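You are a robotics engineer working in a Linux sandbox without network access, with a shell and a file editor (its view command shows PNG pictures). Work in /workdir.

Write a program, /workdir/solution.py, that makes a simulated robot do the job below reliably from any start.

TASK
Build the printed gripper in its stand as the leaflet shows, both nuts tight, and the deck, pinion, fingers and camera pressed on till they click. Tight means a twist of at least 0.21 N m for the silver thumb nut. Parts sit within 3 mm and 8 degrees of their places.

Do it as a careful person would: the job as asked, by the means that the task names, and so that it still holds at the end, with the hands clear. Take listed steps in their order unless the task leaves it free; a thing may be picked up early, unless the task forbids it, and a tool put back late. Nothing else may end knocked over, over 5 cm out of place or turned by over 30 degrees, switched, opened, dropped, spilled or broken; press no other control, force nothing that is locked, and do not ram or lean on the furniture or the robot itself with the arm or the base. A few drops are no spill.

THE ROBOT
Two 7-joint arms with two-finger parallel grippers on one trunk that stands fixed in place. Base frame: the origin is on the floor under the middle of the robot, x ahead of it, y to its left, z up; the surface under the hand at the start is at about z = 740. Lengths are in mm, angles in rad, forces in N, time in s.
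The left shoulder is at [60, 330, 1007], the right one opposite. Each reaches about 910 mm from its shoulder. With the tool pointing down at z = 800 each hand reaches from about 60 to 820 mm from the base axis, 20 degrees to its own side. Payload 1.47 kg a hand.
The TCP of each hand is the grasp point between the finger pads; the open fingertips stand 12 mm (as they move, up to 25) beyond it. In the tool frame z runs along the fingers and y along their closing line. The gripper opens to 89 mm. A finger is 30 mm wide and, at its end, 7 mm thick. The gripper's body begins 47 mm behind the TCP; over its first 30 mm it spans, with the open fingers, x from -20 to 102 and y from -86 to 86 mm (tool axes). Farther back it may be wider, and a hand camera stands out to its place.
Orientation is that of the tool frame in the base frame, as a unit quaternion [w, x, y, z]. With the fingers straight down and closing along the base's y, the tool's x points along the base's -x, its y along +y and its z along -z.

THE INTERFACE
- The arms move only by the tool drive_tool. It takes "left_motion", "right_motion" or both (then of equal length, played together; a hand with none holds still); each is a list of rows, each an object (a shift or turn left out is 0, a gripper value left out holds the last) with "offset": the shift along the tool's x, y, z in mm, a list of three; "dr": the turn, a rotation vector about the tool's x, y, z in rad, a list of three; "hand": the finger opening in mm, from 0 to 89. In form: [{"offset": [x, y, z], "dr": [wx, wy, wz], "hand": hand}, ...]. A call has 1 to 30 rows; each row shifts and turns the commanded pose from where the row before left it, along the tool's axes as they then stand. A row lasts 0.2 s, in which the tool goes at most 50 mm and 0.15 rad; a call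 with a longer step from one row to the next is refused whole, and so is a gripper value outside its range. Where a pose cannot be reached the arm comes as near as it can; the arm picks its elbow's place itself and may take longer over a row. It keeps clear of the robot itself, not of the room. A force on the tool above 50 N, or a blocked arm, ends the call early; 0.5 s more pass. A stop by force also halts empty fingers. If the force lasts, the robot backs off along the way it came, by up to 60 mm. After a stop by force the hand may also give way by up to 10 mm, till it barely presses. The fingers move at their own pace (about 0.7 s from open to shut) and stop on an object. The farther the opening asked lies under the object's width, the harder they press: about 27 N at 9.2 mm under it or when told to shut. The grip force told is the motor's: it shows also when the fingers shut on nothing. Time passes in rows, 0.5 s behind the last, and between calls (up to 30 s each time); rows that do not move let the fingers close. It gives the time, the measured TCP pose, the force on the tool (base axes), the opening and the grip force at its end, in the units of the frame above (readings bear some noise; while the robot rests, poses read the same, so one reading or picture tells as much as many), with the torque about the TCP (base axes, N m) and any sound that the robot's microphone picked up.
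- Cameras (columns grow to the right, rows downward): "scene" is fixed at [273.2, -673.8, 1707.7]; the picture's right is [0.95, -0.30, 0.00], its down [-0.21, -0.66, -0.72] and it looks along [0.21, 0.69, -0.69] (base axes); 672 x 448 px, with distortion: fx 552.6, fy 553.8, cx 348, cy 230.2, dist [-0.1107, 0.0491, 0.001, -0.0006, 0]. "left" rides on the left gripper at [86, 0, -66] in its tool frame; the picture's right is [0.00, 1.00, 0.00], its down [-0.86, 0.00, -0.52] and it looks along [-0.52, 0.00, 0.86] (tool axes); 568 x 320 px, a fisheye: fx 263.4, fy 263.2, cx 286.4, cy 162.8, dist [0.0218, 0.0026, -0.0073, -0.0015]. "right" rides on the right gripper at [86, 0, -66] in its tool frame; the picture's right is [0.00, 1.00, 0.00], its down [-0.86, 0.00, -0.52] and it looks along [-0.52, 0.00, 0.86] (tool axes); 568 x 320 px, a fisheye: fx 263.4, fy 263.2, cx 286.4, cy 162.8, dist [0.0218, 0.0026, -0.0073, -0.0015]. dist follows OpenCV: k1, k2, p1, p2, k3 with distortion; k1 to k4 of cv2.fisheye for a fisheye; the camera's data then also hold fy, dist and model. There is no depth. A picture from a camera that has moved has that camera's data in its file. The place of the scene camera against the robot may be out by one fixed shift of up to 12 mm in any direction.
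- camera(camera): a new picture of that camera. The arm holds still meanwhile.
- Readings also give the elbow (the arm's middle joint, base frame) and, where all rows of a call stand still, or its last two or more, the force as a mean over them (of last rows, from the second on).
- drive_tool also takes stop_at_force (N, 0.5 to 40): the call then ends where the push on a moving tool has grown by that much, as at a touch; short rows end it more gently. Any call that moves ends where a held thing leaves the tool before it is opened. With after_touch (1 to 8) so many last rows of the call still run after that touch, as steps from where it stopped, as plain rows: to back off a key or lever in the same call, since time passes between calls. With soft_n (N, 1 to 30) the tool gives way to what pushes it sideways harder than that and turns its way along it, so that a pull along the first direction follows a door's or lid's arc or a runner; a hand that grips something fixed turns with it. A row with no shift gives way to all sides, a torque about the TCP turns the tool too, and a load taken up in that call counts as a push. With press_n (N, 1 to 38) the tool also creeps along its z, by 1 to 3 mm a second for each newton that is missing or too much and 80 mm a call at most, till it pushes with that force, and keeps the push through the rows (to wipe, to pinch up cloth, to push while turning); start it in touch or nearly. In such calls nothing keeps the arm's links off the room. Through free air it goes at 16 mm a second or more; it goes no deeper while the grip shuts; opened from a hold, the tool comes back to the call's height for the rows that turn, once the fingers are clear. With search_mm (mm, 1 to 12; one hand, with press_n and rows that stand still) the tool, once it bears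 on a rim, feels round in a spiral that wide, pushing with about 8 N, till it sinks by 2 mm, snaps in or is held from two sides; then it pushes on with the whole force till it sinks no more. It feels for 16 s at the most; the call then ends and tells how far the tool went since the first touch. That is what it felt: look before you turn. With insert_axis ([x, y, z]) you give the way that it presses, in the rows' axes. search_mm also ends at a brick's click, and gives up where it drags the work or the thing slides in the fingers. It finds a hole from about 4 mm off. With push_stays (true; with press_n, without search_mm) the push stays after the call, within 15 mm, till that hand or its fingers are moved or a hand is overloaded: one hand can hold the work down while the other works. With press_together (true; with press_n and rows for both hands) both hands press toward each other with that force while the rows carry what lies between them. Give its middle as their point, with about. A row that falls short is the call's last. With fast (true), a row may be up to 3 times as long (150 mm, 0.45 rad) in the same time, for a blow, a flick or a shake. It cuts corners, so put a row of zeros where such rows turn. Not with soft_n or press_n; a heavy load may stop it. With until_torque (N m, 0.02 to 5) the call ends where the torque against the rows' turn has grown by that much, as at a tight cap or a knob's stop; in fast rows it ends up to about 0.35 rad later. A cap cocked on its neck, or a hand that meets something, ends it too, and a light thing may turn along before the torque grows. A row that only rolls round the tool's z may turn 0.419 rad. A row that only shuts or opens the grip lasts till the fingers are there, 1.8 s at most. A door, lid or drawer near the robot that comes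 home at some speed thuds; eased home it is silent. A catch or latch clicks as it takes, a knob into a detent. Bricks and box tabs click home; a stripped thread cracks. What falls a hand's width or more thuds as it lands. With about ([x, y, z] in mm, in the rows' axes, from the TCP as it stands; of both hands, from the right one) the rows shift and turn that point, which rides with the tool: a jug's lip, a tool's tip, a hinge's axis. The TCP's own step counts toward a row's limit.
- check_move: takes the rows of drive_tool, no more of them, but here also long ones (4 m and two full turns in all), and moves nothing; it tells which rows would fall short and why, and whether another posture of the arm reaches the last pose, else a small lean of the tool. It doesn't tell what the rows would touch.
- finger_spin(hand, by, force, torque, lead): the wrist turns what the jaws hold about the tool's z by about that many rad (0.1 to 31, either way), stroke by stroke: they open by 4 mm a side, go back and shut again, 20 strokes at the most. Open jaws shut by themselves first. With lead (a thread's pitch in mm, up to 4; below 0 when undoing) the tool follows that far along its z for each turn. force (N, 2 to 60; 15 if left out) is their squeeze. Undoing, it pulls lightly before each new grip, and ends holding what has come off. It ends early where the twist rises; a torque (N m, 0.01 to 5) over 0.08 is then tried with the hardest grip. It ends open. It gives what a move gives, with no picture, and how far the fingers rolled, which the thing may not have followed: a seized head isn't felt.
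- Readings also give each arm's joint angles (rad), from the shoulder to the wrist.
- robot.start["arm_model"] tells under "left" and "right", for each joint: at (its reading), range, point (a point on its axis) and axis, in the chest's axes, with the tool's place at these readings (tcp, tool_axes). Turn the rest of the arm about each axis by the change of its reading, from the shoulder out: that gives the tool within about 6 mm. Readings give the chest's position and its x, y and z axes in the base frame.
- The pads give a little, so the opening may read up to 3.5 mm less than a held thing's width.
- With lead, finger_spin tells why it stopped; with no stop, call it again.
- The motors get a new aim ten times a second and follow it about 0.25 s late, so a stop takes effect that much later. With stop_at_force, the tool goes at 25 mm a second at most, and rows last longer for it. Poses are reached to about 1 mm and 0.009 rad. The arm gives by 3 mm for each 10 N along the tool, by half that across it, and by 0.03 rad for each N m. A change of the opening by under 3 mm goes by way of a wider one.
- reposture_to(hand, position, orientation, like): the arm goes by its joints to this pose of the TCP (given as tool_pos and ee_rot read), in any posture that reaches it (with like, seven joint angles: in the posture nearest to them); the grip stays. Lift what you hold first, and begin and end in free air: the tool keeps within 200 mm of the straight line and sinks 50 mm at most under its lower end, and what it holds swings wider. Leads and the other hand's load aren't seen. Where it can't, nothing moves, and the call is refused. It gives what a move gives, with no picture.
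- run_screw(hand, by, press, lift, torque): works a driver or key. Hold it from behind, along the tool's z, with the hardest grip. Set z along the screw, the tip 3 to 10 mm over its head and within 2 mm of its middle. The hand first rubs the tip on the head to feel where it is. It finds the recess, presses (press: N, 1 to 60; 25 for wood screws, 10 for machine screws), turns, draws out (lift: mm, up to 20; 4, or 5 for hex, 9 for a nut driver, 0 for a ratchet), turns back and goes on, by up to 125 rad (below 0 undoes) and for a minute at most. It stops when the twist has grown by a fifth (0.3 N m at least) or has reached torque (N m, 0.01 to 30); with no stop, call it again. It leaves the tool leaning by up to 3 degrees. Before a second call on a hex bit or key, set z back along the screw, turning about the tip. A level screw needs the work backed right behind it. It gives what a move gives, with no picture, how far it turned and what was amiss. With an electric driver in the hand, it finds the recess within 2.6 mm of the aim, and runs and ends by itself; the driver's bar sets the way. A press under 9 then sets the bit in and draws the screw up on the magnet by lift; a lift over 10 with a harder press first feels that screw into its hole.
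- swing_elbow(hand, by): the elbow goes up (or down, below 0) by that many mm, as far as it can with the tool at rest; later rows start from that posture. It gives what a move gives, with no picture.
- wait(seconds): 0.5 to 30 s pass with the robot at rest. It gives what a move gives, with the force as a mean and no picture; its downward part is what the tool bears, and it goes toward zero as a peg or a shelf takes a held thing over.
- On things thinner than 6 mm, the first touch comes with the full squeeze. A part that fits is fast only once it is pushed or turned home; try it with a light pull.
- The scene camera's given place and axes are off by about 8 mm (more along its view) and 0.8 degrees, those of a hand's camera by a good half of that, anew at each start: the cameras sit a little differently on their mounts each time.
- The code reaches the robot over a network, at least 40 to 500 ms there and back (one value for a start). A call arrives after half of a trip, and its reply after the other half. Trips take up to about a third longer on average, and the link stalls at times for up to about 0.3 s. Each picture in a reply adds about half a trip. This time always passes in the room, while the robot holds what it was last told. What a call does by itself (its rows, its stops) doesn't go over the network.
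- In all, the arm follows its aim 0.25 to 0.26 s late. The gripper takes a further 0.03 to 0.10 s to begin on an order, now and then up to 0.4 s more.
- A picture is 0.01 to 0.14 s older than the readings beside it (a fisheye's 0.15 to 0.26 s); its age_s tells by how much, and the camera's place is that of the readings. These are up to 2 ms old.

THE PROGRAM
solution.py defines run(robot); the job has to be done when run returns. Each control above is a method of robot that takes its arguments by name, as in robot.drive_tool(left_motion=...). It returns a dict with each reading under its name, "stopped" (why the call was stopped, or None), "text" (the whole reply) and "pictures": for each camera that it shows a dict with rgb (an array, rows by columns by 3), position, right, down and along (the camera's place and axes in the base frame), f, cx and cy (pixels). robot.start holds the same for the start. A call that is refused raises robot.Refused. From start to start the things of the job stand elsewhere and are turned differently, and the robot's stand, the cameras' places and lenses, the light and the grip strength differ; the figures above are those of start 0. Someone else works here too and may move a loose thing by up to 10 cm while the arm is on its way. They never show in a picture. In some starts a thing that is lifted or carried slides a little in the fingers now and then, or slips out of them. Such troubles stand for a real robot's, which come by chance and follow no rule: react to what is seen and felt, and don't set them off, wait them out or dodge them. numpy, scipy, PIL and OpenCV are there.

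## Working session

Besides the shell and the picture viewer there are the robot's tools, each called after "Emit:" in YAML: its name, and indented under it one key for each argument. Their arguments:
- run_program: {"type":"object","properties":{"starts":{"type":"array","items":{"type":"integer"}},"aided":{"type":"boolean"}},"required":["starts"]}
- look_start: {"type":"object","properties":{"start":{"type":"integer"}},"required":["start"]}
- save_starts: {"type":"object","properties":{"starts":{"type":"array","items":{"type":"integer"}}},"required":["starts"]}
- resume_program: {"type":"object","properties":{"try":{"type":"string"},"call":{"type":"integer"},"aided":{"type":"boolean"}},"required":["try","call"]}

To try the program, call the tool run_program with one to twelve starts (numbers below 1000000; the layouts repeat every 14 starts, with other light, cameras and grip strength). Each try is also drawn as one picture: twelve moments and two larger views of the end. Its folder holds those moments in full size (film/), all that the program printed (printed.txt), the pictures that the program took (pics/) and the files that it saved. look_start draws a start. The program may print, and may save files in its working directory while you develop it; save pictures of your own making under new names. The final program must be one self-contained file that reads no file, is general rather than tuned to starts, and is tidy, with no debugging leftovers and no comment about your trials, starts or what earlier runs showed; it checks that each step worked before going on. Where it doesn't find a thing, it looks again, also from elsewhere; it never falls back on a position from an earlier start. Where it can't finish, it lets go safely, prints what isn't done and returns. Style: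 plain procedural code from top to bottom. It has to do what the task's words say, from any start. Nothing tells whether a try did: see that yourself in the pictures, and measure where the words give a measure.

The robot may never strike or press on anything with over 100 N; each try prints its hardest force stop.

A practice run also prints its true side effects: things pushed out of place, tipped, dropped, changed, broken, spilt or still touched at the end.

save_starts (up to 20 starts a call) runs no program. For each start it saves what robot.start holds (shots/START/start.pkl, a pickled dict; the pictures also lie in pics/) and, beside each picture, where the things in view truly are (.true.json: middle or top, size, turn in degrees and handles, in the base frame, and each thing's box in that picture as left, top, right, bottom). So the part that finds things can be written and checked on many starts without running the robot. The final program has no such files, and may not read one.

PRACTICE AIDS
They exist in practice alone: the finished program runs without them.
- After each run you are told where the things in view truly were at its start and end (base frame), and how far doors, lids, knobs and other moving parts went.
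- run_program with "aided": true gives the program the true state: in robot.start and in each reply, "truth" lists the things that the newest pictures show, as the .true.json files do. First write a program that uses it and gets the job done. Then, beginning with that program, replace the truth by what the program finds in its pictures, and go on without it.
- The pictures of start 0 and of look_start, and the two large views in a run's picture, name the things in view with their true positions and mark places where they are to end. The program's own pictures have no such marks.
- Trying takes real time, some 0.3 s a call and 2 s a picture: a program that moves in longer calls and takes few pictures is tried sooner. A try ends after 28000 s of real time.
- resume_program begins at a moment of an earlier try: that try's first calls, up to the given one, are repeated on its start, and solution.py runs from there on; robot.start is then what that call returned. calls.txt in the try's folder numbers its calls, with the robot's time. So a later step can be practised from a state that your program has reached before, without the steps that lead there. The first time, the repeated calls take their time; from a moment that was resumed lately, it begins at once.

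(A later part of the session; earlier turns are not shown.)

View /workdir/tmp/a.png

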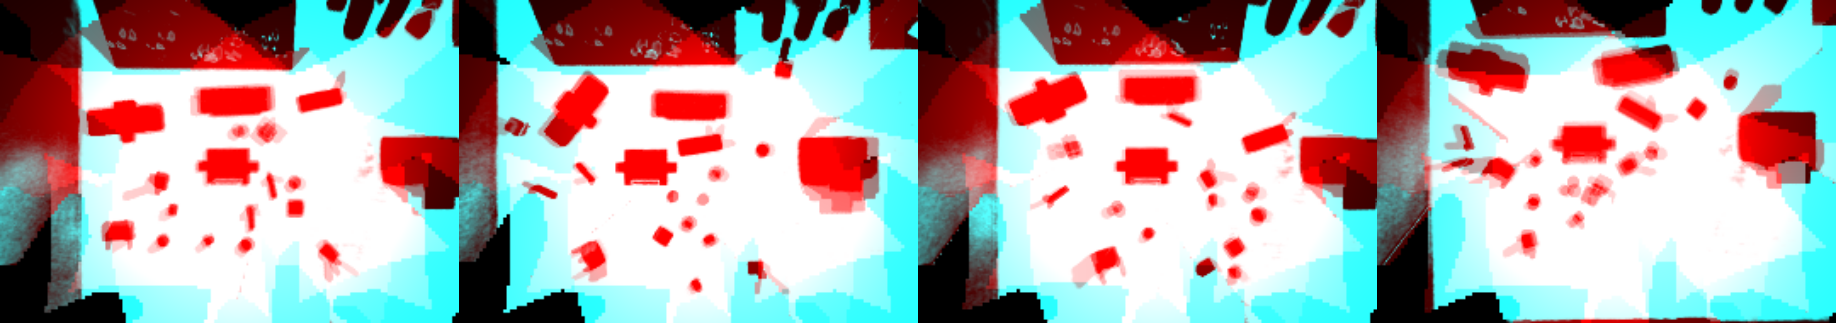

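```bash
cd /workdir; ls; ls src dev runs; wc -l src/*
```

```text
dev
pics
runs
shots
solution.py
src
start0
tmp
dev:
arm.py
build.sh
c1.py
c2.py
e1.py
e2.py
e3.py
f1.py
f2.py
f3.py
f4.py
f5.py
f6.py
fit1.pkl
fit2.pkl
fit3.pkl
fitdev.py
geo.py
models0.py
ortho.py
rt.py
sheet.py
v.py
xlib.py

runs:
002_start0
003_start2
004_start0
004_start13
004_start2
004_start6

src:
10_head.py
20_shapes.py
30_vision.py
35_find.py
   71 src/10_head.py
  135 src/20_shapes.py
  138 src/30_vision.py
  211 src/35_find.py
  555 total
```

```bash
cd /workdir; cat src/10_head.py src/20_shapes.py
```

```text
"""Builds the printed gripper in its stand, step by step as the leaflet shows.

Every part is found by fitting its shape to the edges in the hand cameras' pictures.
The left hand puts the parts in from straight above. A part that it cannot take like
that is first set down in front of the stand, by either hand.

Poses are 4 x 4 matrices. Lengths are in mm, angles in degrees, joint angles in rad.
"""
import itertools

import cv2
import numpy as np
from scipy import ndimage
from scipy.spatial.transform import Rotation

HANDS = ("left", "right")
W = {}  # the robot, its last readings and all that is known of the table


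class Trouble(Exception):
    """A step did not work."""


# ---------------------------------------------------------------- poses

def shift(x=0.0, y=0.0, z=0.0):
    T = np.eye(4)
    T[:3, 3] = x, y, z
    return T


def turn(x=0.0, y=0.0, z=0.0):
    T = np.eye(4)
    T[:3, :3] = cv2.Rodrigues(np.radians([x, y, z]))[0]
    return T


def nudge(v):
    return shift(*v[:3]) @ turn(*v[3:6])


def inv(T):
    return np.linalg.inv(T)


def apply(T, points):
    return np.asarray(points, float) @ T[:3, :3].T + T[:3, 3]


def rotvec(T):
    return np.degrees(Rotation.from_matrix(T[:3, :3]).as_rotvec())


def wrap(angle, period=360.0):
    return (angle + period / 2) % period - period / 2


def heading(T):
    return np.degrees(np.arctan2(T[1, 0], T[0, 0]))


def lean(T):
    return np.degrees(np.arccos(np.clip(T[2, 2], -1, 1)))


def apart(A, B):
    return np.hypot(*(A[:2, 3] - B[:2, 3]))


DOWN = turn(y=180)


# ---------------------------------------------------------------- shapes

def rect(x0, x1, y0, y1):
    return np.array([[x0, y0], [x1, y0], [x1, y1], [x0, y1]], float)


def circle(r, x=0.0, n=20):
    a = np.arange(n) * 2 * np.pi / n
    return np.c_[x + r * np.cos(a), r * np.sin(a)]


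def rounded(hx, hy, r, n=3):
    corners = []
    for k, (sx, sy) in enumerate([(1, 1), (-1, 1), (-1, -1), (1, -1)]):
        a = (k + np.arange(n + 1) / n) * np.pi / 2
        corners.append(np.c_[sx * (hx - r) + r * np.cos(a), sy * (hy - r) + r * np.sin(a)])
    return np.vstack(corners)


def level(outline, z):
    return np.c_[np.asarray(outline, float), np.full(len(outline), float(z))]


def prism(outline, z0, z1, top=None):
    return np.stack([level(outline, z0), level(outline if top is None else top, z1)])


def box(x0, x1, y0, y1, z0, z1, taper=0.0):
    return prism(rect(x0, x1, y0, y1), z0, z1, rect(x0 + taper, x1 - taper, y0 + taper, y1 - taper))


def faces(solid):
    """The normals and offsets of a convex solid's faces: sides, bottom, top."""
    low, high = solid
    normals = np.cross(np.roll(low, -1, 0) - low, high - low)
    normals = np.vstack([normals / np.linalg.norm(normals, axis=1, keepdims=True), [0, 0, -1], [0, 0, 1]])
    return normals, np.sum(normals * np.vstack([low, low[:1], high[:1]]), axis=1)


def within(hulls, points, margin=0.0):
    return np.any([np.all(points @ n.T <= d + margin, axis=-1) for n, d in hulls], axis=0)


def shape(solids, marks=(), step=1.5):
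    """Convex solids and outlines drawn on them, with points along their edges and over their skin."""
    hulls = [faces(s) for s in solids]
    lines = [(a, b, (0, 0, 1), (0, 0, 1)) for m in marks for a, b in zip(m, np.roll(m, -1, 0))]
    skin = []
    for (low, high), (n, _) in zip(solids, hulls):
        for i in range(len(low)):
            lines += [(low[i - 1], low[i], n[:-2][i - 1], n[-2]), (high[i - 1], high[i], n[:-2][i - 1], n[-1]),
                      (low[i], high[i], n[i], n[:-2][i - 1])]
        lo, hi = low.min(0), np.maximum(low.max(0), high.max(0))
        grid = np.stack(np.meshgrid(*[np.linspace(a + 0.6, b - 0.6, 2 + int((b - a) / (2.5 * step)))
                                      for a, b in zip(lo, hi)]), -1).reshape(-1, 3)
        skin.append(grid[within([faces((low, high))], grid) & ~within([faces((low, high))], grid, -2.5)])
    lines = np.array(lines, float)
    length = np.linalg.norm(lines[:, 1] - lines[:, 0], axis=1)
    counts = np.maximum(1, np.round(length / step)).astype(int)
    start, end, n1, n2 = np.repeat(lines, counts, 0).transpose(1, 0, 2)
    points = start + np.concatenate([(np.arange(k) + 0.5) / k for k in counts])[:, None] * (end - start)
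    along = (end - start) / np.repeat(length, counts)[:, None]
    a = (np.arange(24)[:, None] + 0.5) * np.pi / 12
    ring = n1[:, None] * np.cos(a) + np.cross(along, n1)[:, None] * np.sin(a)
    filled = within(hulls, points[:, None] + 0.2 * ring).mean(1)
    drawn = np.all(n1 == n2, axis=1)
    smooth = (np.sum(n1 * n2, axis=1) > 0.85) & ~drawn
    keep = drawn | (filled < 0.47) | (smooth & (filled < 0.55))
    corners = np.vstack([s.reshape(-1, 3) for s in solids])
    return dict(solids=solids, hulls=hulls, corners=corners, skin=np.vstack(skin), points=points[keep],
                along=along[keep], n1=n1[keep], n2=n2[keep], smooth=smooth[keep], drawn=drawn[keep],
                middle=(corners.min(0) + corners.max(0)) / 2, size=np.ptp(corners, axis=0))


def part_shapes():
    """Each part as it sits in the gripper, its origin under its middle. x is to the right, y to the back."""
    pocket = [[-28.6, -22.6], [18.8, -22.6], [28.6, -12.8], [28.6, 22.6], [-28.6, 22.6]]
    keyed_wall = [[18.4, -22], [18.6, -22], [28, -12.6], [28, 22], [18.4, 22]]
    channel = np.array([[-46.5, -23.3], [28.3, -23.3], [28.3, -9.8], [15.9, -9.8], [15.9, 9.8], [46.5, 9.8]])
    slot = rect(13.3, 46.9, 14.1, 23.3)
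    tooth = level([[9.1, -1.85], [13.9, -0.35], [13.9, 0.35], [9.1, 1.85]], 0)
    rack_tooth = np.array([[-2.35, -1.8], [-0.55, -6.3], [0.55, -6.3], [2.35, -1.8]])
    return dict(
        stand=shape([box(-49.4, 49.4, -41.4, 41.4, 0, 8), box(-36, 36, -30, 30, 8, 16),
                     box(49.4, 68.5, -11.7, 11.7, 0, 4.3), box(-68.5, -49.4, -11.7, 11.7, 0, 4.3)],
                    [level(pocket, 16)], 2.5),
        case=shape([box(-18.4, 18.4, -22, 22, 0, 5), box(-18.4, 18.4, -22, -18.1, 5, 10),
                    box(-18.4, 18.4, 18.1, 22, 5, 10), box(-28, -18.4, -22, 22, 0, 42), prism(keyed_wall, 0, 42),
                    box(20.2, 26.2, -3, 3, 42, 46.3), box(20.2, 26.2, -3, 3, 46.3, 47.4, 1),
                    box(-26.2, -20.2, -7, 7, 42, 46.3), box(-26.2, -20.2, -7, 7, 46.3, 47.4, 1)], step=2),
        motor=shape([prism(rounded(17.6, 17.6, 4, 1), 0, 34), prism(circle(11), 34, 36),
                     prism(circle(2.5, n=12), 36, 60)], step=2),
        deck=shape([prism(rounded(84, 27, 6.4), 0, 18.8), box(-11, 11, -48, -27, 0, 15.5),
                    box(-23, 23, 27, 42.5, 0, 15.5), prism(circle(2.9, 74, 12), 18.8, 30),
                    prism(circle(2.9, -74, 12), 18.8, 30)],
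                   [level(np.vstack([channel, -channel]), 18.8), level(rect(-6.3, 6.3, -44.4, -31.8), 15.5),
                    level(rect(-18.3, 18.3, 35.5, 37.5), 15.5)], 2.5),
        pinion=shape([prism(circle(9.6), 0, 9.6), prism(circle(8.1), 9.6, 21)]
                     + [prism(apply(turn(z=30 * k), tooth)[:, :2], 0, 9.6) for k in range(12)],
                     [level(circle(2.75, n=12), 21)]),
        rack=shape([box(-27, 27, -1.8, 6.5, 0, 10.3), box(15.3, 27, -1.7, 6.5, 10.3, 36.3),
                    box(15.3, 27, -1.7, 6.5, 36.3, 38, 1.3)]
                   + [prism(rack_tooth + [-24.6 + 2 * np.pi * k, 0], 0, 10.3) for k in range(8)]),
        cover=shape([prism(rounded(84, 27, 6.6), 0, 5)],
                    [level(m, 5) for m in (slot, -slot, circle(8.65), circle(3.3, 74, 12), circle(3.3, -74, 12))], 2),
        nut=shape([prism(circle(7.5), 0, 12.7), prism(circle(13.6), 12.7, 22.8)], [level(circle(3.5, n=12), 22.8)]),
        finger=shape([box(-13, 13, -17.5, 17.5, 0, 18.8), box(-13, -3.2, -17.5, -1.7, 18.8, 56.5),
                      box(-13, -3.2, -17.5, -1.7, 56.5, 58, 1.5)]),
        tip=shape([box(-8.4, 8.4, -11.35, 11.35, 0, 23.2), box(-8.4, 8.4, -11.35, 11.35, 23.2, 25, 1.5)]),
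        board=shape([box(-18, 18, -0.8, 0.8, 0, 40), box(-11, 11, -6.5, 6.5, 21.8, 37.6)]),
        mast=shape([box(-6, 6, -6, 6, 0, 50), prism(circle(3.85, n=16), 50, 57.8),
                    prism(circle(3.85, n=16), 57.8, 59, circle(2.8, n=16))]),
        camera=shape([prism(circle(13), 0, 18.3), prism(circle(13), 18.3, 20, circle(12)), prism(circle(6.8), 20, 25.6)]),
        block=shape([box(-85, 20, -18, 18, 0, 12)], [level(rect(-72.5, -36.2, -0.9, 0.9), 12)], 2.5))


SHAPES = part_shapes()


def fingertip(opening):
    """How far the fingertips stand beyond the TCP."""
    return -25.0 + 50.0 * np.sqrt(1 - ((opening - 22.0) / 100.0) ** 2)


def hand_solids(opening):
    """The fingers and the gripper's body in the tool frame."""
    y, z = opening / 2, fingertip(opening)
    solids = [box(-29, 29, -52, 52, -75, -44), box(-38, 38, -52, 52, -185, -75), box(-57, -30, -25, 25, -119, -79),
              box(72, 109, -14, 14, -98, -61), box(30, 75, -6, 6, -122, -80)]
    for x, y0, y1, z0, z1 in ((16, 0, 6.7, -39, 0), (9, 6.7, 12.5, -39, -9), (15, 0, 15, -70, -39),
                              (8, 15, 30, -72, -48), (8, 30, 50, -85, -57)):
        solids += [box(-x, x, y + y0, y + y1, z + z0, z + z1), box(-x, x, -y - y1, -y - y0, z + z0, z + z1)]
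    return solids
```

```bash
cd /workdir; cat src/30_vision.py src/35_find.py
```

```text
# ---------------------------------------------------------------- pictures

def as_view(hand, picture):
    """A hand camera's picture, with the camera's nominal pose and the tool's pose."""
    u, _, vt = np.linalg.svd(np.array([picture[k] for k in ("right", "down", "along")], float).T)
    nominal = shift(*picture["position"])
    nominal[:3, :3] = u @ vt
    rgb = picture["rgb"].astype(np.float32)
    W["mount"].setdefault(hand, inv(tool_pose(hand)) @ nominal)
    return dict(hand=hand, nominal=nominal, tool=nominal @ inv(W["mount"][hand]), opening=opening_of(hand), rgb=rgb,
                tone=np.sqrt(rgb * 255), focal=np.array([picture["f"], picture["fy"]]),
                centre=np.array([picture["cx"], picture["cy"]]), dist=np.array(picture["dist"], float))


def camera_pose(view):
    return view["nominal"] @ W["camera_error"][view["hand"]]


def pixels(view, points):
    """Where points in the camera's frame show in its fisheye picture."""
    r = np.hypot(points[..., 0], points[..., 1]) + 1e-9
    angle = np.minimum(np.arctan2(r, points[..., 2]), 1.5)
    scale = angle * np.polyval(np.r_[view["dist"][::-1], 1], angle * angle) / r
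    return points[..., :2] * scale[..., None] * view["focal"] + view["centre"]


def in_picture(view, uv, border=4):
    h, w = view["rgb"].shape[:2]
    return ((np.abs(uv[..., 0] - w / 2) < w / 2 - border) & (np.abs(uv[..., 1] - h / 2) < h / 2 - border)
            & (np.linalg.norm((uv - view["centre"]) / view["focal"], axis=-1) < 1.0))


def sample(image, uv):
    """The image's values at the given pixels, which may be in an array of any shape."""
    flat = uv.reshape(-1, 2).astype(np.float32)
    padded = np.resize(flat, (len(flat) // 1000 + 1, 1000, 2))
    values = cv2.remap(image, padded, None, cv2.INTER_LINEAR, borderMode=cv2.BORDER_REPLICATE)
    return values.reshape((-1,) + image.shape[2:])[:len(flat)].reshape(uv.shape[:-1] + image.shape[2:])


def hidden(hulls, points, eye, margin=-0.05):
    """Which points have one of the convex hulls between them and the eye."""
    rays = eye - points
    covered = np.zeros(len(points), bool)
    for normals, offsets in hulls:
        rate = rays @ normals.T
        t = (offsets + margin - points @ normals.T) / np.where(np.abs(rate) < 1e-9, 1e-9, rate)
        covered |= np.maximum(np.where(rate < 0, t, -1).max(1), 1e-3) < np.where(rate >= 0, t, 1).min(1)
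    return covered


def behind(view, T, points, others=()):
    """Which points of a thing at T are out of the picture, or behind the fingers or other things."""
    eye, world = camera_pose(view)[:3, 3], apply(T, points)
    covered = ~in_picture(view, pixels(view, apply(inv(camera_pose(view)), world)))
    if "fingers" not in view:
        view["fingers"] = [faces(s) for s in hand_solids(view["opening"])[5:]]
    back = inv(view["tool"])
    covered |= hidden(view["fingers"], apply(back, world), apply(back, eye), 0.8)
    for kind, U in others:
        back, other = inv(U), SHAPES[kind]
        local, local_eye = apply(back, world), apply(back, eye)
        ray = local.mean(0) - local_eye
        miss = np.linalg.norm(np.cross(other["middle"] - local_eye, ray)) / np.linalg.norm(ray)
        if miss < (np.linalg.norm(other["size"]) + np.linalg.norm(np.ptp(local, axis=0))) / 2:
            covered |= hidden(other["hulls"], local, local_eye, -0.3)
    return covered


def visible_edges(kind, T, view, others=(), every=1):
    """Points on the part's edges that the view shows, and the edges' directions, in the part's frame."""
    s = SHAPES[kind]
    eye = apply(inv(T), camera_pose(view)[:3, 3])
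    facing1, facing2 = (np.sum((eye - s["points"]) * s[n], axis=1) > 0 for n in ("n1", "n2"))
    k = np.flatnonzero(np.where(s["smooth"], facing1 != facing2, facing1 | facing2))[::every]
    k = k[~hidden(s["hulls"], s["points"][k], eye)]
    k = k[~behind(view, T, s["points"][k], others)] if len(k) else k
    return s["points"][k], s["along"][k]


def edge_pixels(view, to_camera, points, along):
    """The pixels of edge points and the edges' normals in the picture."""
    uv = pixels(view, apply(to_camera, points))
    tangent = pixels(view, apply(to_camera, points + 0.1 * along)) - uv
    return uv, tangent[:, ::-1] * [1, -1] / (np.linalg.norm(tangent, axis=1, keepdims=True) + 1e-9)


def nearest_edges(view, uv, normals, spread):
    """How far along each normal the likeliest edge of the picture lies, and its contrast."""
    s = np.arange(-2 * spread - 1, 2 * spread + 1.01, 0.5)
    across = uv[:, None] + s[:, None] * normals[:, None]
    side = normals[:, None, ::-1] * [1, -1]
    profile = sum(sample(view["tone"], across + k * side) for k in (-1, 0, 1)) / 3
    slope = np.linalg.norm(profile[:, 2:] - profile[:, :-2], axis=2)
    peak = (slope[:, 1:-1] >= slope[:, 2:]) & (slope[:, 1:-1] > slope[:, :-2])
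    merit = np.sqrt(slope[:, 1:-1]) * peak * np.exp(-0.5 * (s[2:-2] / spread) ** 2)
    i, k = np.arange(len(uv)), merit.argmax(1) + 1
    a, b, c = slope[i, k - 1], slope[i, k], slope[i, k + 1]
    return s[k + 1] + 0.25 * (a - c) / np.minimum(a - 2 * b + c, -1e-6), b * (merit.max(1) > 0)


def fit_edges(sights, frames, sigma, spreads):
    """Finds the parameters, each near 0 within its sigma, that put model edges on the pictures' edges.

    sights lists (view, points, along); frames(parameters) gives each one's pose in its camera.
    Returns the parameters and the share of the points that have an edge under them.
    """
    x, sigma = np.zeros(len(sigma)), np.asarray(sigma, float)
    free = np.flatnonzero(sigma)
    support = [np.zeros(1)]
    for spread in spreads:
        H, g, support = np.diag(sigma[free] ** -2.0), -x[free] / sigma[free] ** 2, [np.zeros(1)]
        now, varied = frames(x), [frames(x + 0.01 * np.eye(len(x))[j]) for j in free]
        for i, (view, points, along) in enumerate(sights):
            if len(points) == 0:
                continue
            uv, normals = edge_pixels(view, now[i], points, along)
            miss, contrast = nearest_edges(view, uv, normals, spread)
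            weight = np.clip((contrast - 2) / 15, 0, 1) / (1 + (2 * miss / spread) ** 2) ** 2
            J = np.array([np.sum((pixels(view, apply(f[i], points)) - uv) * normals, axis=1) / 0.01 for f in varied])
            H, g = H + (J * weight) @ J.T, g + J @ (weight * miss)
            support.append(np.clip((contrast - 2) / 6, 0, 1) * np.exp(-0.5 * (miss / 0.7) ** 2))
        x[free] += np.linalg.solve(H, g)
    return x, np.concatenate(support).mean()


def refine(kind, T, views, sigma=(5, 5, 0, 0, 0, 10), others=(), spreads=(3, 2, 1.5, 1, 1), axes=None):
    """Fits a part's pose near T. sigma holds its freedom along and about the axes (the base's, if none)."""
    pivot = shift(*apply(T, SHAPES[kind]["middle"]))
    if axes is not None:
        pivot[:3, :3] = axes[:3, :3]
    rest = inv(pivot) @ T
    sights = [(v,) + visible_edges(kind, T, v, others) for v in views]
    cameras = [inv(camera_pose(v)) @ pivot for v in views]
    x, support = fit_edges(sights, lambda x: [c @ nudge(x) @ rest for c in cameras], sigma, spreads)
    return pivot @ nudge(x) @ rest, support


# ---------------------------------------------------------------- finding things

# Tints are log(red / green) and log(blue / green), less those of the table's wood.
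TINTS = dict(rack=(0.44, -0.58), pinion=(0.0, -0.9), camera=(0.11, 0.7), finger=(0.83, 0.07), mast=(-1.0, 0.25),
             board=(-0.8, -0.19), deck=(-1.0, 0.66))
GREY = np.array([-0.17, 0.25])
# The range of log brightness of the grey things, less that of the wood.
GREYS = dict(tip=(-9, -0.65), case=(-1.5, 0.0), motor=(-9, 9), nut=(-0.6, 9), cover=(0.05, 9), stand=(-9, 9),
             block=(-9, -0.4))
COUNTS = dict(case=1, motor=1, deck=1, pinion=1, rack=2, cover=1, nut=2, finger=2, tip=2, board=1, mast=1, camera=1)
# The turn about its upright axis after which a part looks the same (0 for a round one).
PERIODS = dict(motor=90, pinion=30, cover=180, nut=0, tip=180, board=180, mast=90, camera=0)
HOLDER_HEIGHTS = dict(cover=14.3, mast=4.0)


def ramp(x, x0, x1):
    return np.clip((x - x0) / (x1 - x0), 0, 1)


def tints(view):
    """The picture's tints and brightness, relative to the wood's."""
    if "tints" not in view:
        log = np.log(cv2.GaussianBlur(view["rgb"], (0, 0), 0.6) + 6)
        tint, light = log[..., [0, 2]] - log[..., 1:2], log.mean(2)
        if view["hand"] not in W["wood"]:
            grid = np.mgrid[330:800:8, -150:420:8, W["table"]:W["table"] + 1].reshape(3, -1).T
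            grid = grid[~behind(view, np.eye(4), grid)]
            W["wood"][view["hand"]] = np.median(sample(tint, pixels(view, apply(inv(camera_pose(view)), grid))), 0)
        tint = tint - W["wood"][view["hand"]]
        wood = np.linalg.norm(tint, axis=2) < 0.07
        view["tints"] = tint, light - np.median(light[wood] if wood.sum() > 500 else light)
    return view["tints"]


def likeness(view, kind):
    """How much each pixel has the colour of that kind of thing, from 0 to 1."""
    if ("like", kind) not in view:
        tint, light = tints(view)
        if kind == "wood":
            like = ramp(tint @ GREY / (GREY @ GREY), 0.5, 0.3) * ramp(np.linalg.norm(tint, axis=2), 0.35, 0.2)
            like *= ramp(light, -1.3, -0.9)
        else:
            colour = np.array(TINTS.get(kind, GREY))
            share = tint @ colour / (colour @ colour)
            aside = np.abs(tint @ [colour[1], -colour[0]]) / (colour @ colour)
            if kind in TINTS:
                like = ramp(share, 0.3, 0.55) * ramp(aside / np.maximum(share, 0.3), 0.4, 0.2)
            else:
                like = np.maximum(ramp(share, 0.3, 0.55), ramp(light, -0.9, -1.3)) * ramp(share, 2.2, 1.7)
                like *= ramp(aside, 0.9, 0.55) * ramp(light, GREYS[kind][0] - 0.2, GREYS[kind][0])
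                like *= ramp(light, GREYS[kind][1] + 0.2, GREYS[kind][1])
        view["like", kind] = like.astype(np.float32)
    return view["like", kind]


def silhouette(kind, T, view):
    mask = np.zeros(view["rgb"].shape[:2], np.uint8)
    to_camera = inv(camera_pose(view)) @ T
    for solid in SHAPES[kind]["solids"]:
        corners = solid.reshape(-1, 3)
        uv = pixels(view, apply(to_camera, np.vstack([corners, (corners + np.roll(corners, 1, 0)) / 2])))
        cv2.fillConvexPoly(mask, cv2.convexHull(np.round(uv * 8).astype(np.int32)), 1, shift=3)
    return mask


def shown(kind, T, view, others=()):
    """The share of a part that is in the picture and not behind something else."""
    points = SHAPES[kind]["skin"]
    return 1 - behind(view, T, points[::1 + len(points) // 60], others).mean()


def colour_match(kind, T, view, others=()):
    """Whether the part's colour fills its outline at T and ends there."""
    like, points = likeness(view, kind), SHAPES[kind]["skin"]
    points = points[~behind(view, T, points, others)]
    if len(points) < 3:
        return 0.0
    inside = sample(like, pixels(view, apply(inv(camera_pose(view)) @ T, points))).mean()
    mask = silhouette(kind, T, view)
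    ring = cv2.dilate(mask, np.ones((9, 9))) > cv2.dilate(mask, np.ones((3, 3)))
    return inside * (1 - 0.8 * like[ring].mean()) if ring.any() else 0.0


def resting_poses(kind, toppled=False):
    """The ways a part lies on the table, its middle over the origin, each with the period of its turn."""
    s = SHAPES[kind]
    if kind == "board":
        tilts = [(turn(x=90), 360)] if not toppled else []
    elif toppled:
        sides = {0: 1, 30: 1, 90: 1, 180: 2}.get(PERIODS.get(kind), 4)
        tilts = [(turn(x=90) @ turn(z=90 * k), 360) for k in range(sides)] + [(turn(x=180), PERIODS.get(kind, 360))]
    else:
        tilts = [(np.eye(4), PERIODS.get(kind, 360))]
    poses = []
    for tilt, period in tilts:
        T = tilt @ shift(*-s["middle"])
        T[2, 3] -= apply(T, s["corners"])[:, 2].min()
        poses.append((T, period))
    if kind in HOLDER_HEIGHTS and not toppled:
        poses.append((shift(z=HOLDER_HEIGHTS[kind]) @ poses[0][0], poses[0][1]))
    return poses


def edge_maps(view, kind, corner, size, zoom):
    """A shrunk window of the picture: its edges in 8 directions, and its likeness to the kind's colour."""
    M = np.array([[zoom, 0, -zoom * corner[0]], [0, zoom, -zoom * corner[1]]])
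    tone, like = (cv2.warpAffine(cv2.GaussianBlur(image, (0, 0), 0.45 / zoom), M, (size, size),
                                 borderMode=cv2.BORDER_REPLICATE) for image in (view["tone"], likeness(view, kind)))
    gx, gy = (cv2.Sobel(tone, cv2.CV_32F, *d) / 8 for d in ((1, 0), (0, 1)))
    full = np.linalg.norm([gx, gy], axis=(0, 3)) + 1e-6
    maps = []
    for a in np.arange(8) * np.pi / 8:
        part = np.linalg.norm(gx * np.cos(a) + gy * np.sin(a), axis=2) / full
        maps.append(cv2.GaussianBlur(ramp(full, 1.5, 10) * part ** 4, (0, 0), 0.8))
    return np.array(maps), like


def search(kind, place, radius, views, rests, others=(), turns=None):
    """The best fit of a part lying near the place in one of the resting poses: (score, pose)."""
    s = SHAPES[kind]
    extent = np.linalg.norm(s["size"]) / 2
    base = shift(place[0], place[1], W["table"])
    middle = apply(base @ rests[0][0], s["middle"])
    windows, step = [], 0.0
    for view in views:
        to_camera = inv(camera_pose(view))
        uv = pixels(view, apply(to_camera, middle + np.vstack([np.zeros(3), np.eye(3)])))
        scale = np.linalg.norm(uv[1:] - uv[0], axis=1).max()
        zoom = min(1.0, 26 / (extent * scale))
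        size = int(2.6 * zoom * scale * (extent + radius)) + 12
        corner = uv[0] - size / 2 / zoom
        windows.append((view, to_camera, corner, zoom, size, (uv[1:3] - uv[0]) * zoom,
                        *edge_maps(view, kind, corner, size, zoom)))
        step += 1.4 / (zoom * scale) / len(views)
    n = int(np.ceil(radius / step))
    moves = np.mgrid[-n:n + 1, -n:n + 1].reshape(2, -1).T * step
    skin, found = s["skin"][::1 + len(s["skin"]) // 40], []
    for index, (rest, period) in enumerate(rests):
        for angle in (np.arange(0, max(period, 1), 7.5) if turns is None else turns):
            T, score = base @ turn(z=angle) @ rest, np.zeros(len(moves))
            for view, to_camera, corner, zoom, size, jacobian, maps, like in windows:
                points, along = visible_edges(kind, T, view, others, 2)
                if len(points) < 8:
                    continue
                uv, normals = edge_pixels(view, to_camera @ T, points, along)
                bins = np.round(np.arctan2(normals[:, 1], normals[:, 0]) * 8 / np.pi).astype(int) % 8
                uv = np.vstack([uv, pixels(view, apply(to_camera @ T, skin))])
                at = np.clip((uv - corner) * zoom + (moves @ jacobian)[:, None] + 0.5, 0, size - 1).astype(int)
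                u, v, k = at[..., 0], at[..., 1], len(bins)
                score += maps[bins, v[:, :k], u[:, :k]].mean(1) * (0.3 + like[v[:, k:], u[:, k:]].mean(1))
            found.append((score.max(), index, angle, shift(*moves[score.argmax()]) @ T))
    tried, best = [], (0.0, base @ rests[0][0])
    coarse = 2 / min(w[3] for w in windows)
    for _, index, angle, T in sorted(found, key=lambda f: -f[0]):
        if len(tried) < 3 + len(rests) // 2 and all(
                i != index or abs(wrap(a - angle, max(rests[index][1], 1))) > 20 for i, a in tried):
            tried.append((index, angle))
            T, _ = refine(kind, T, views, others=others, spreads=(coarse, max(coarse / 2, 1.5)))
            best = max(best, judge(kind, T, views, others), key=lambda b: b[0])
    return best


def judge(kind, T, views, others=()):
    """Refines the pose of a part on the table and scores it by edges and colour: (score, pose)."""
    T, support = refine(kind, T, views, others=others, spreads=(2, 1.5, 1, 1))
    return support * np.sqrt(np.mean([colour_match(kind, T, v, others) for v in views])), T


def table_grid(z=0.0):
    return np.mgrid[240:1000:4, -400:680:4, 0:1][..., 0].transpose(1, 2, 0) + [0, 0, W["table"] + z]


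def colour_map(kind, views, z):
    """The likeness to a kind's colour over the table at the height z, and how many of the views show each cell."""
    grid, total, seen = table_grid(z), 0.0, 0.0
    for view in views:
        if "grid" not in view:
            cells = table_grid(10)[::2, ::2]
            clear = ~behind(view, np.eye(4), cells.reshape(-1, 3)).reshape(cells.shape[:2])
            view["grid"] = ndimage.binary_erosion(clear, border_value=1).repeat(2, 0).repeat(2, 1)
        local = apply(inv(camera_pose(view)), grid)
        weight = view["grid"] * (400 / np.linalg.norm(local, axis=2)) ** 2
        total, seen = total + weight * sample(likeness(view, kind), pixels(view, local)), seen + weight
    return total / np.maximum(seen, 1e-6), seen


def best_views(kind, T, views, count=2):
    """The views that show a part at T nearest and most fully."""
    merit = [shown(kind, T, v) ** 3 / np.linalg.norm(camera_pose(v)[:3, 3] - T[:3, 3]) for v in views]
    return [views[i] for i in np.argsort(merit)[::-1][:count] if merit[i] > 0.4 * max(merit)]


def candidates(kind, views, allowed, count, others=(), toppled=False):
    """Fits of a kind of part at the likeliest blobs of its colour in the allowed cells: [(score, pose)]."""
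    rests = resting_poses(kind, toppled)
    if not rests:
        return []
    size = np.abs(rests[-1][0][:3, :3]) @ SHAPES[kind]["size"]
    like, _ = colour_map(kind, views, apply(rests[-1][0], SHAPES[kind]["middle"])[2] * (1.3 if kind == "nut" else 0.8))
    width = np.sqrt(size[0] * size[1]) / 4
    blobs = ndimage.gaussian_filter(like, 0.35 * width) - 0.8 * ndimage.gaussian_filter(like, 0.9 * width)
    peaks = np.argwhere((blobs == ndimage.maximum_filter(blobs, int(width) | 1)) & (blobs > 0.03) & allowed)
    found = []
    for i, j in sorted(peaks, key=lambda p: -blobs[tuple(p)])[:count]:
        place = table_grid()[i, j]
        near = best_views(kind, shift(*place) @ rests[-1][0], views)
        if near:
            found.append(search(kind, place, 6 + 0.2 * size[:2].max(), near, rests, others))
    return found
```

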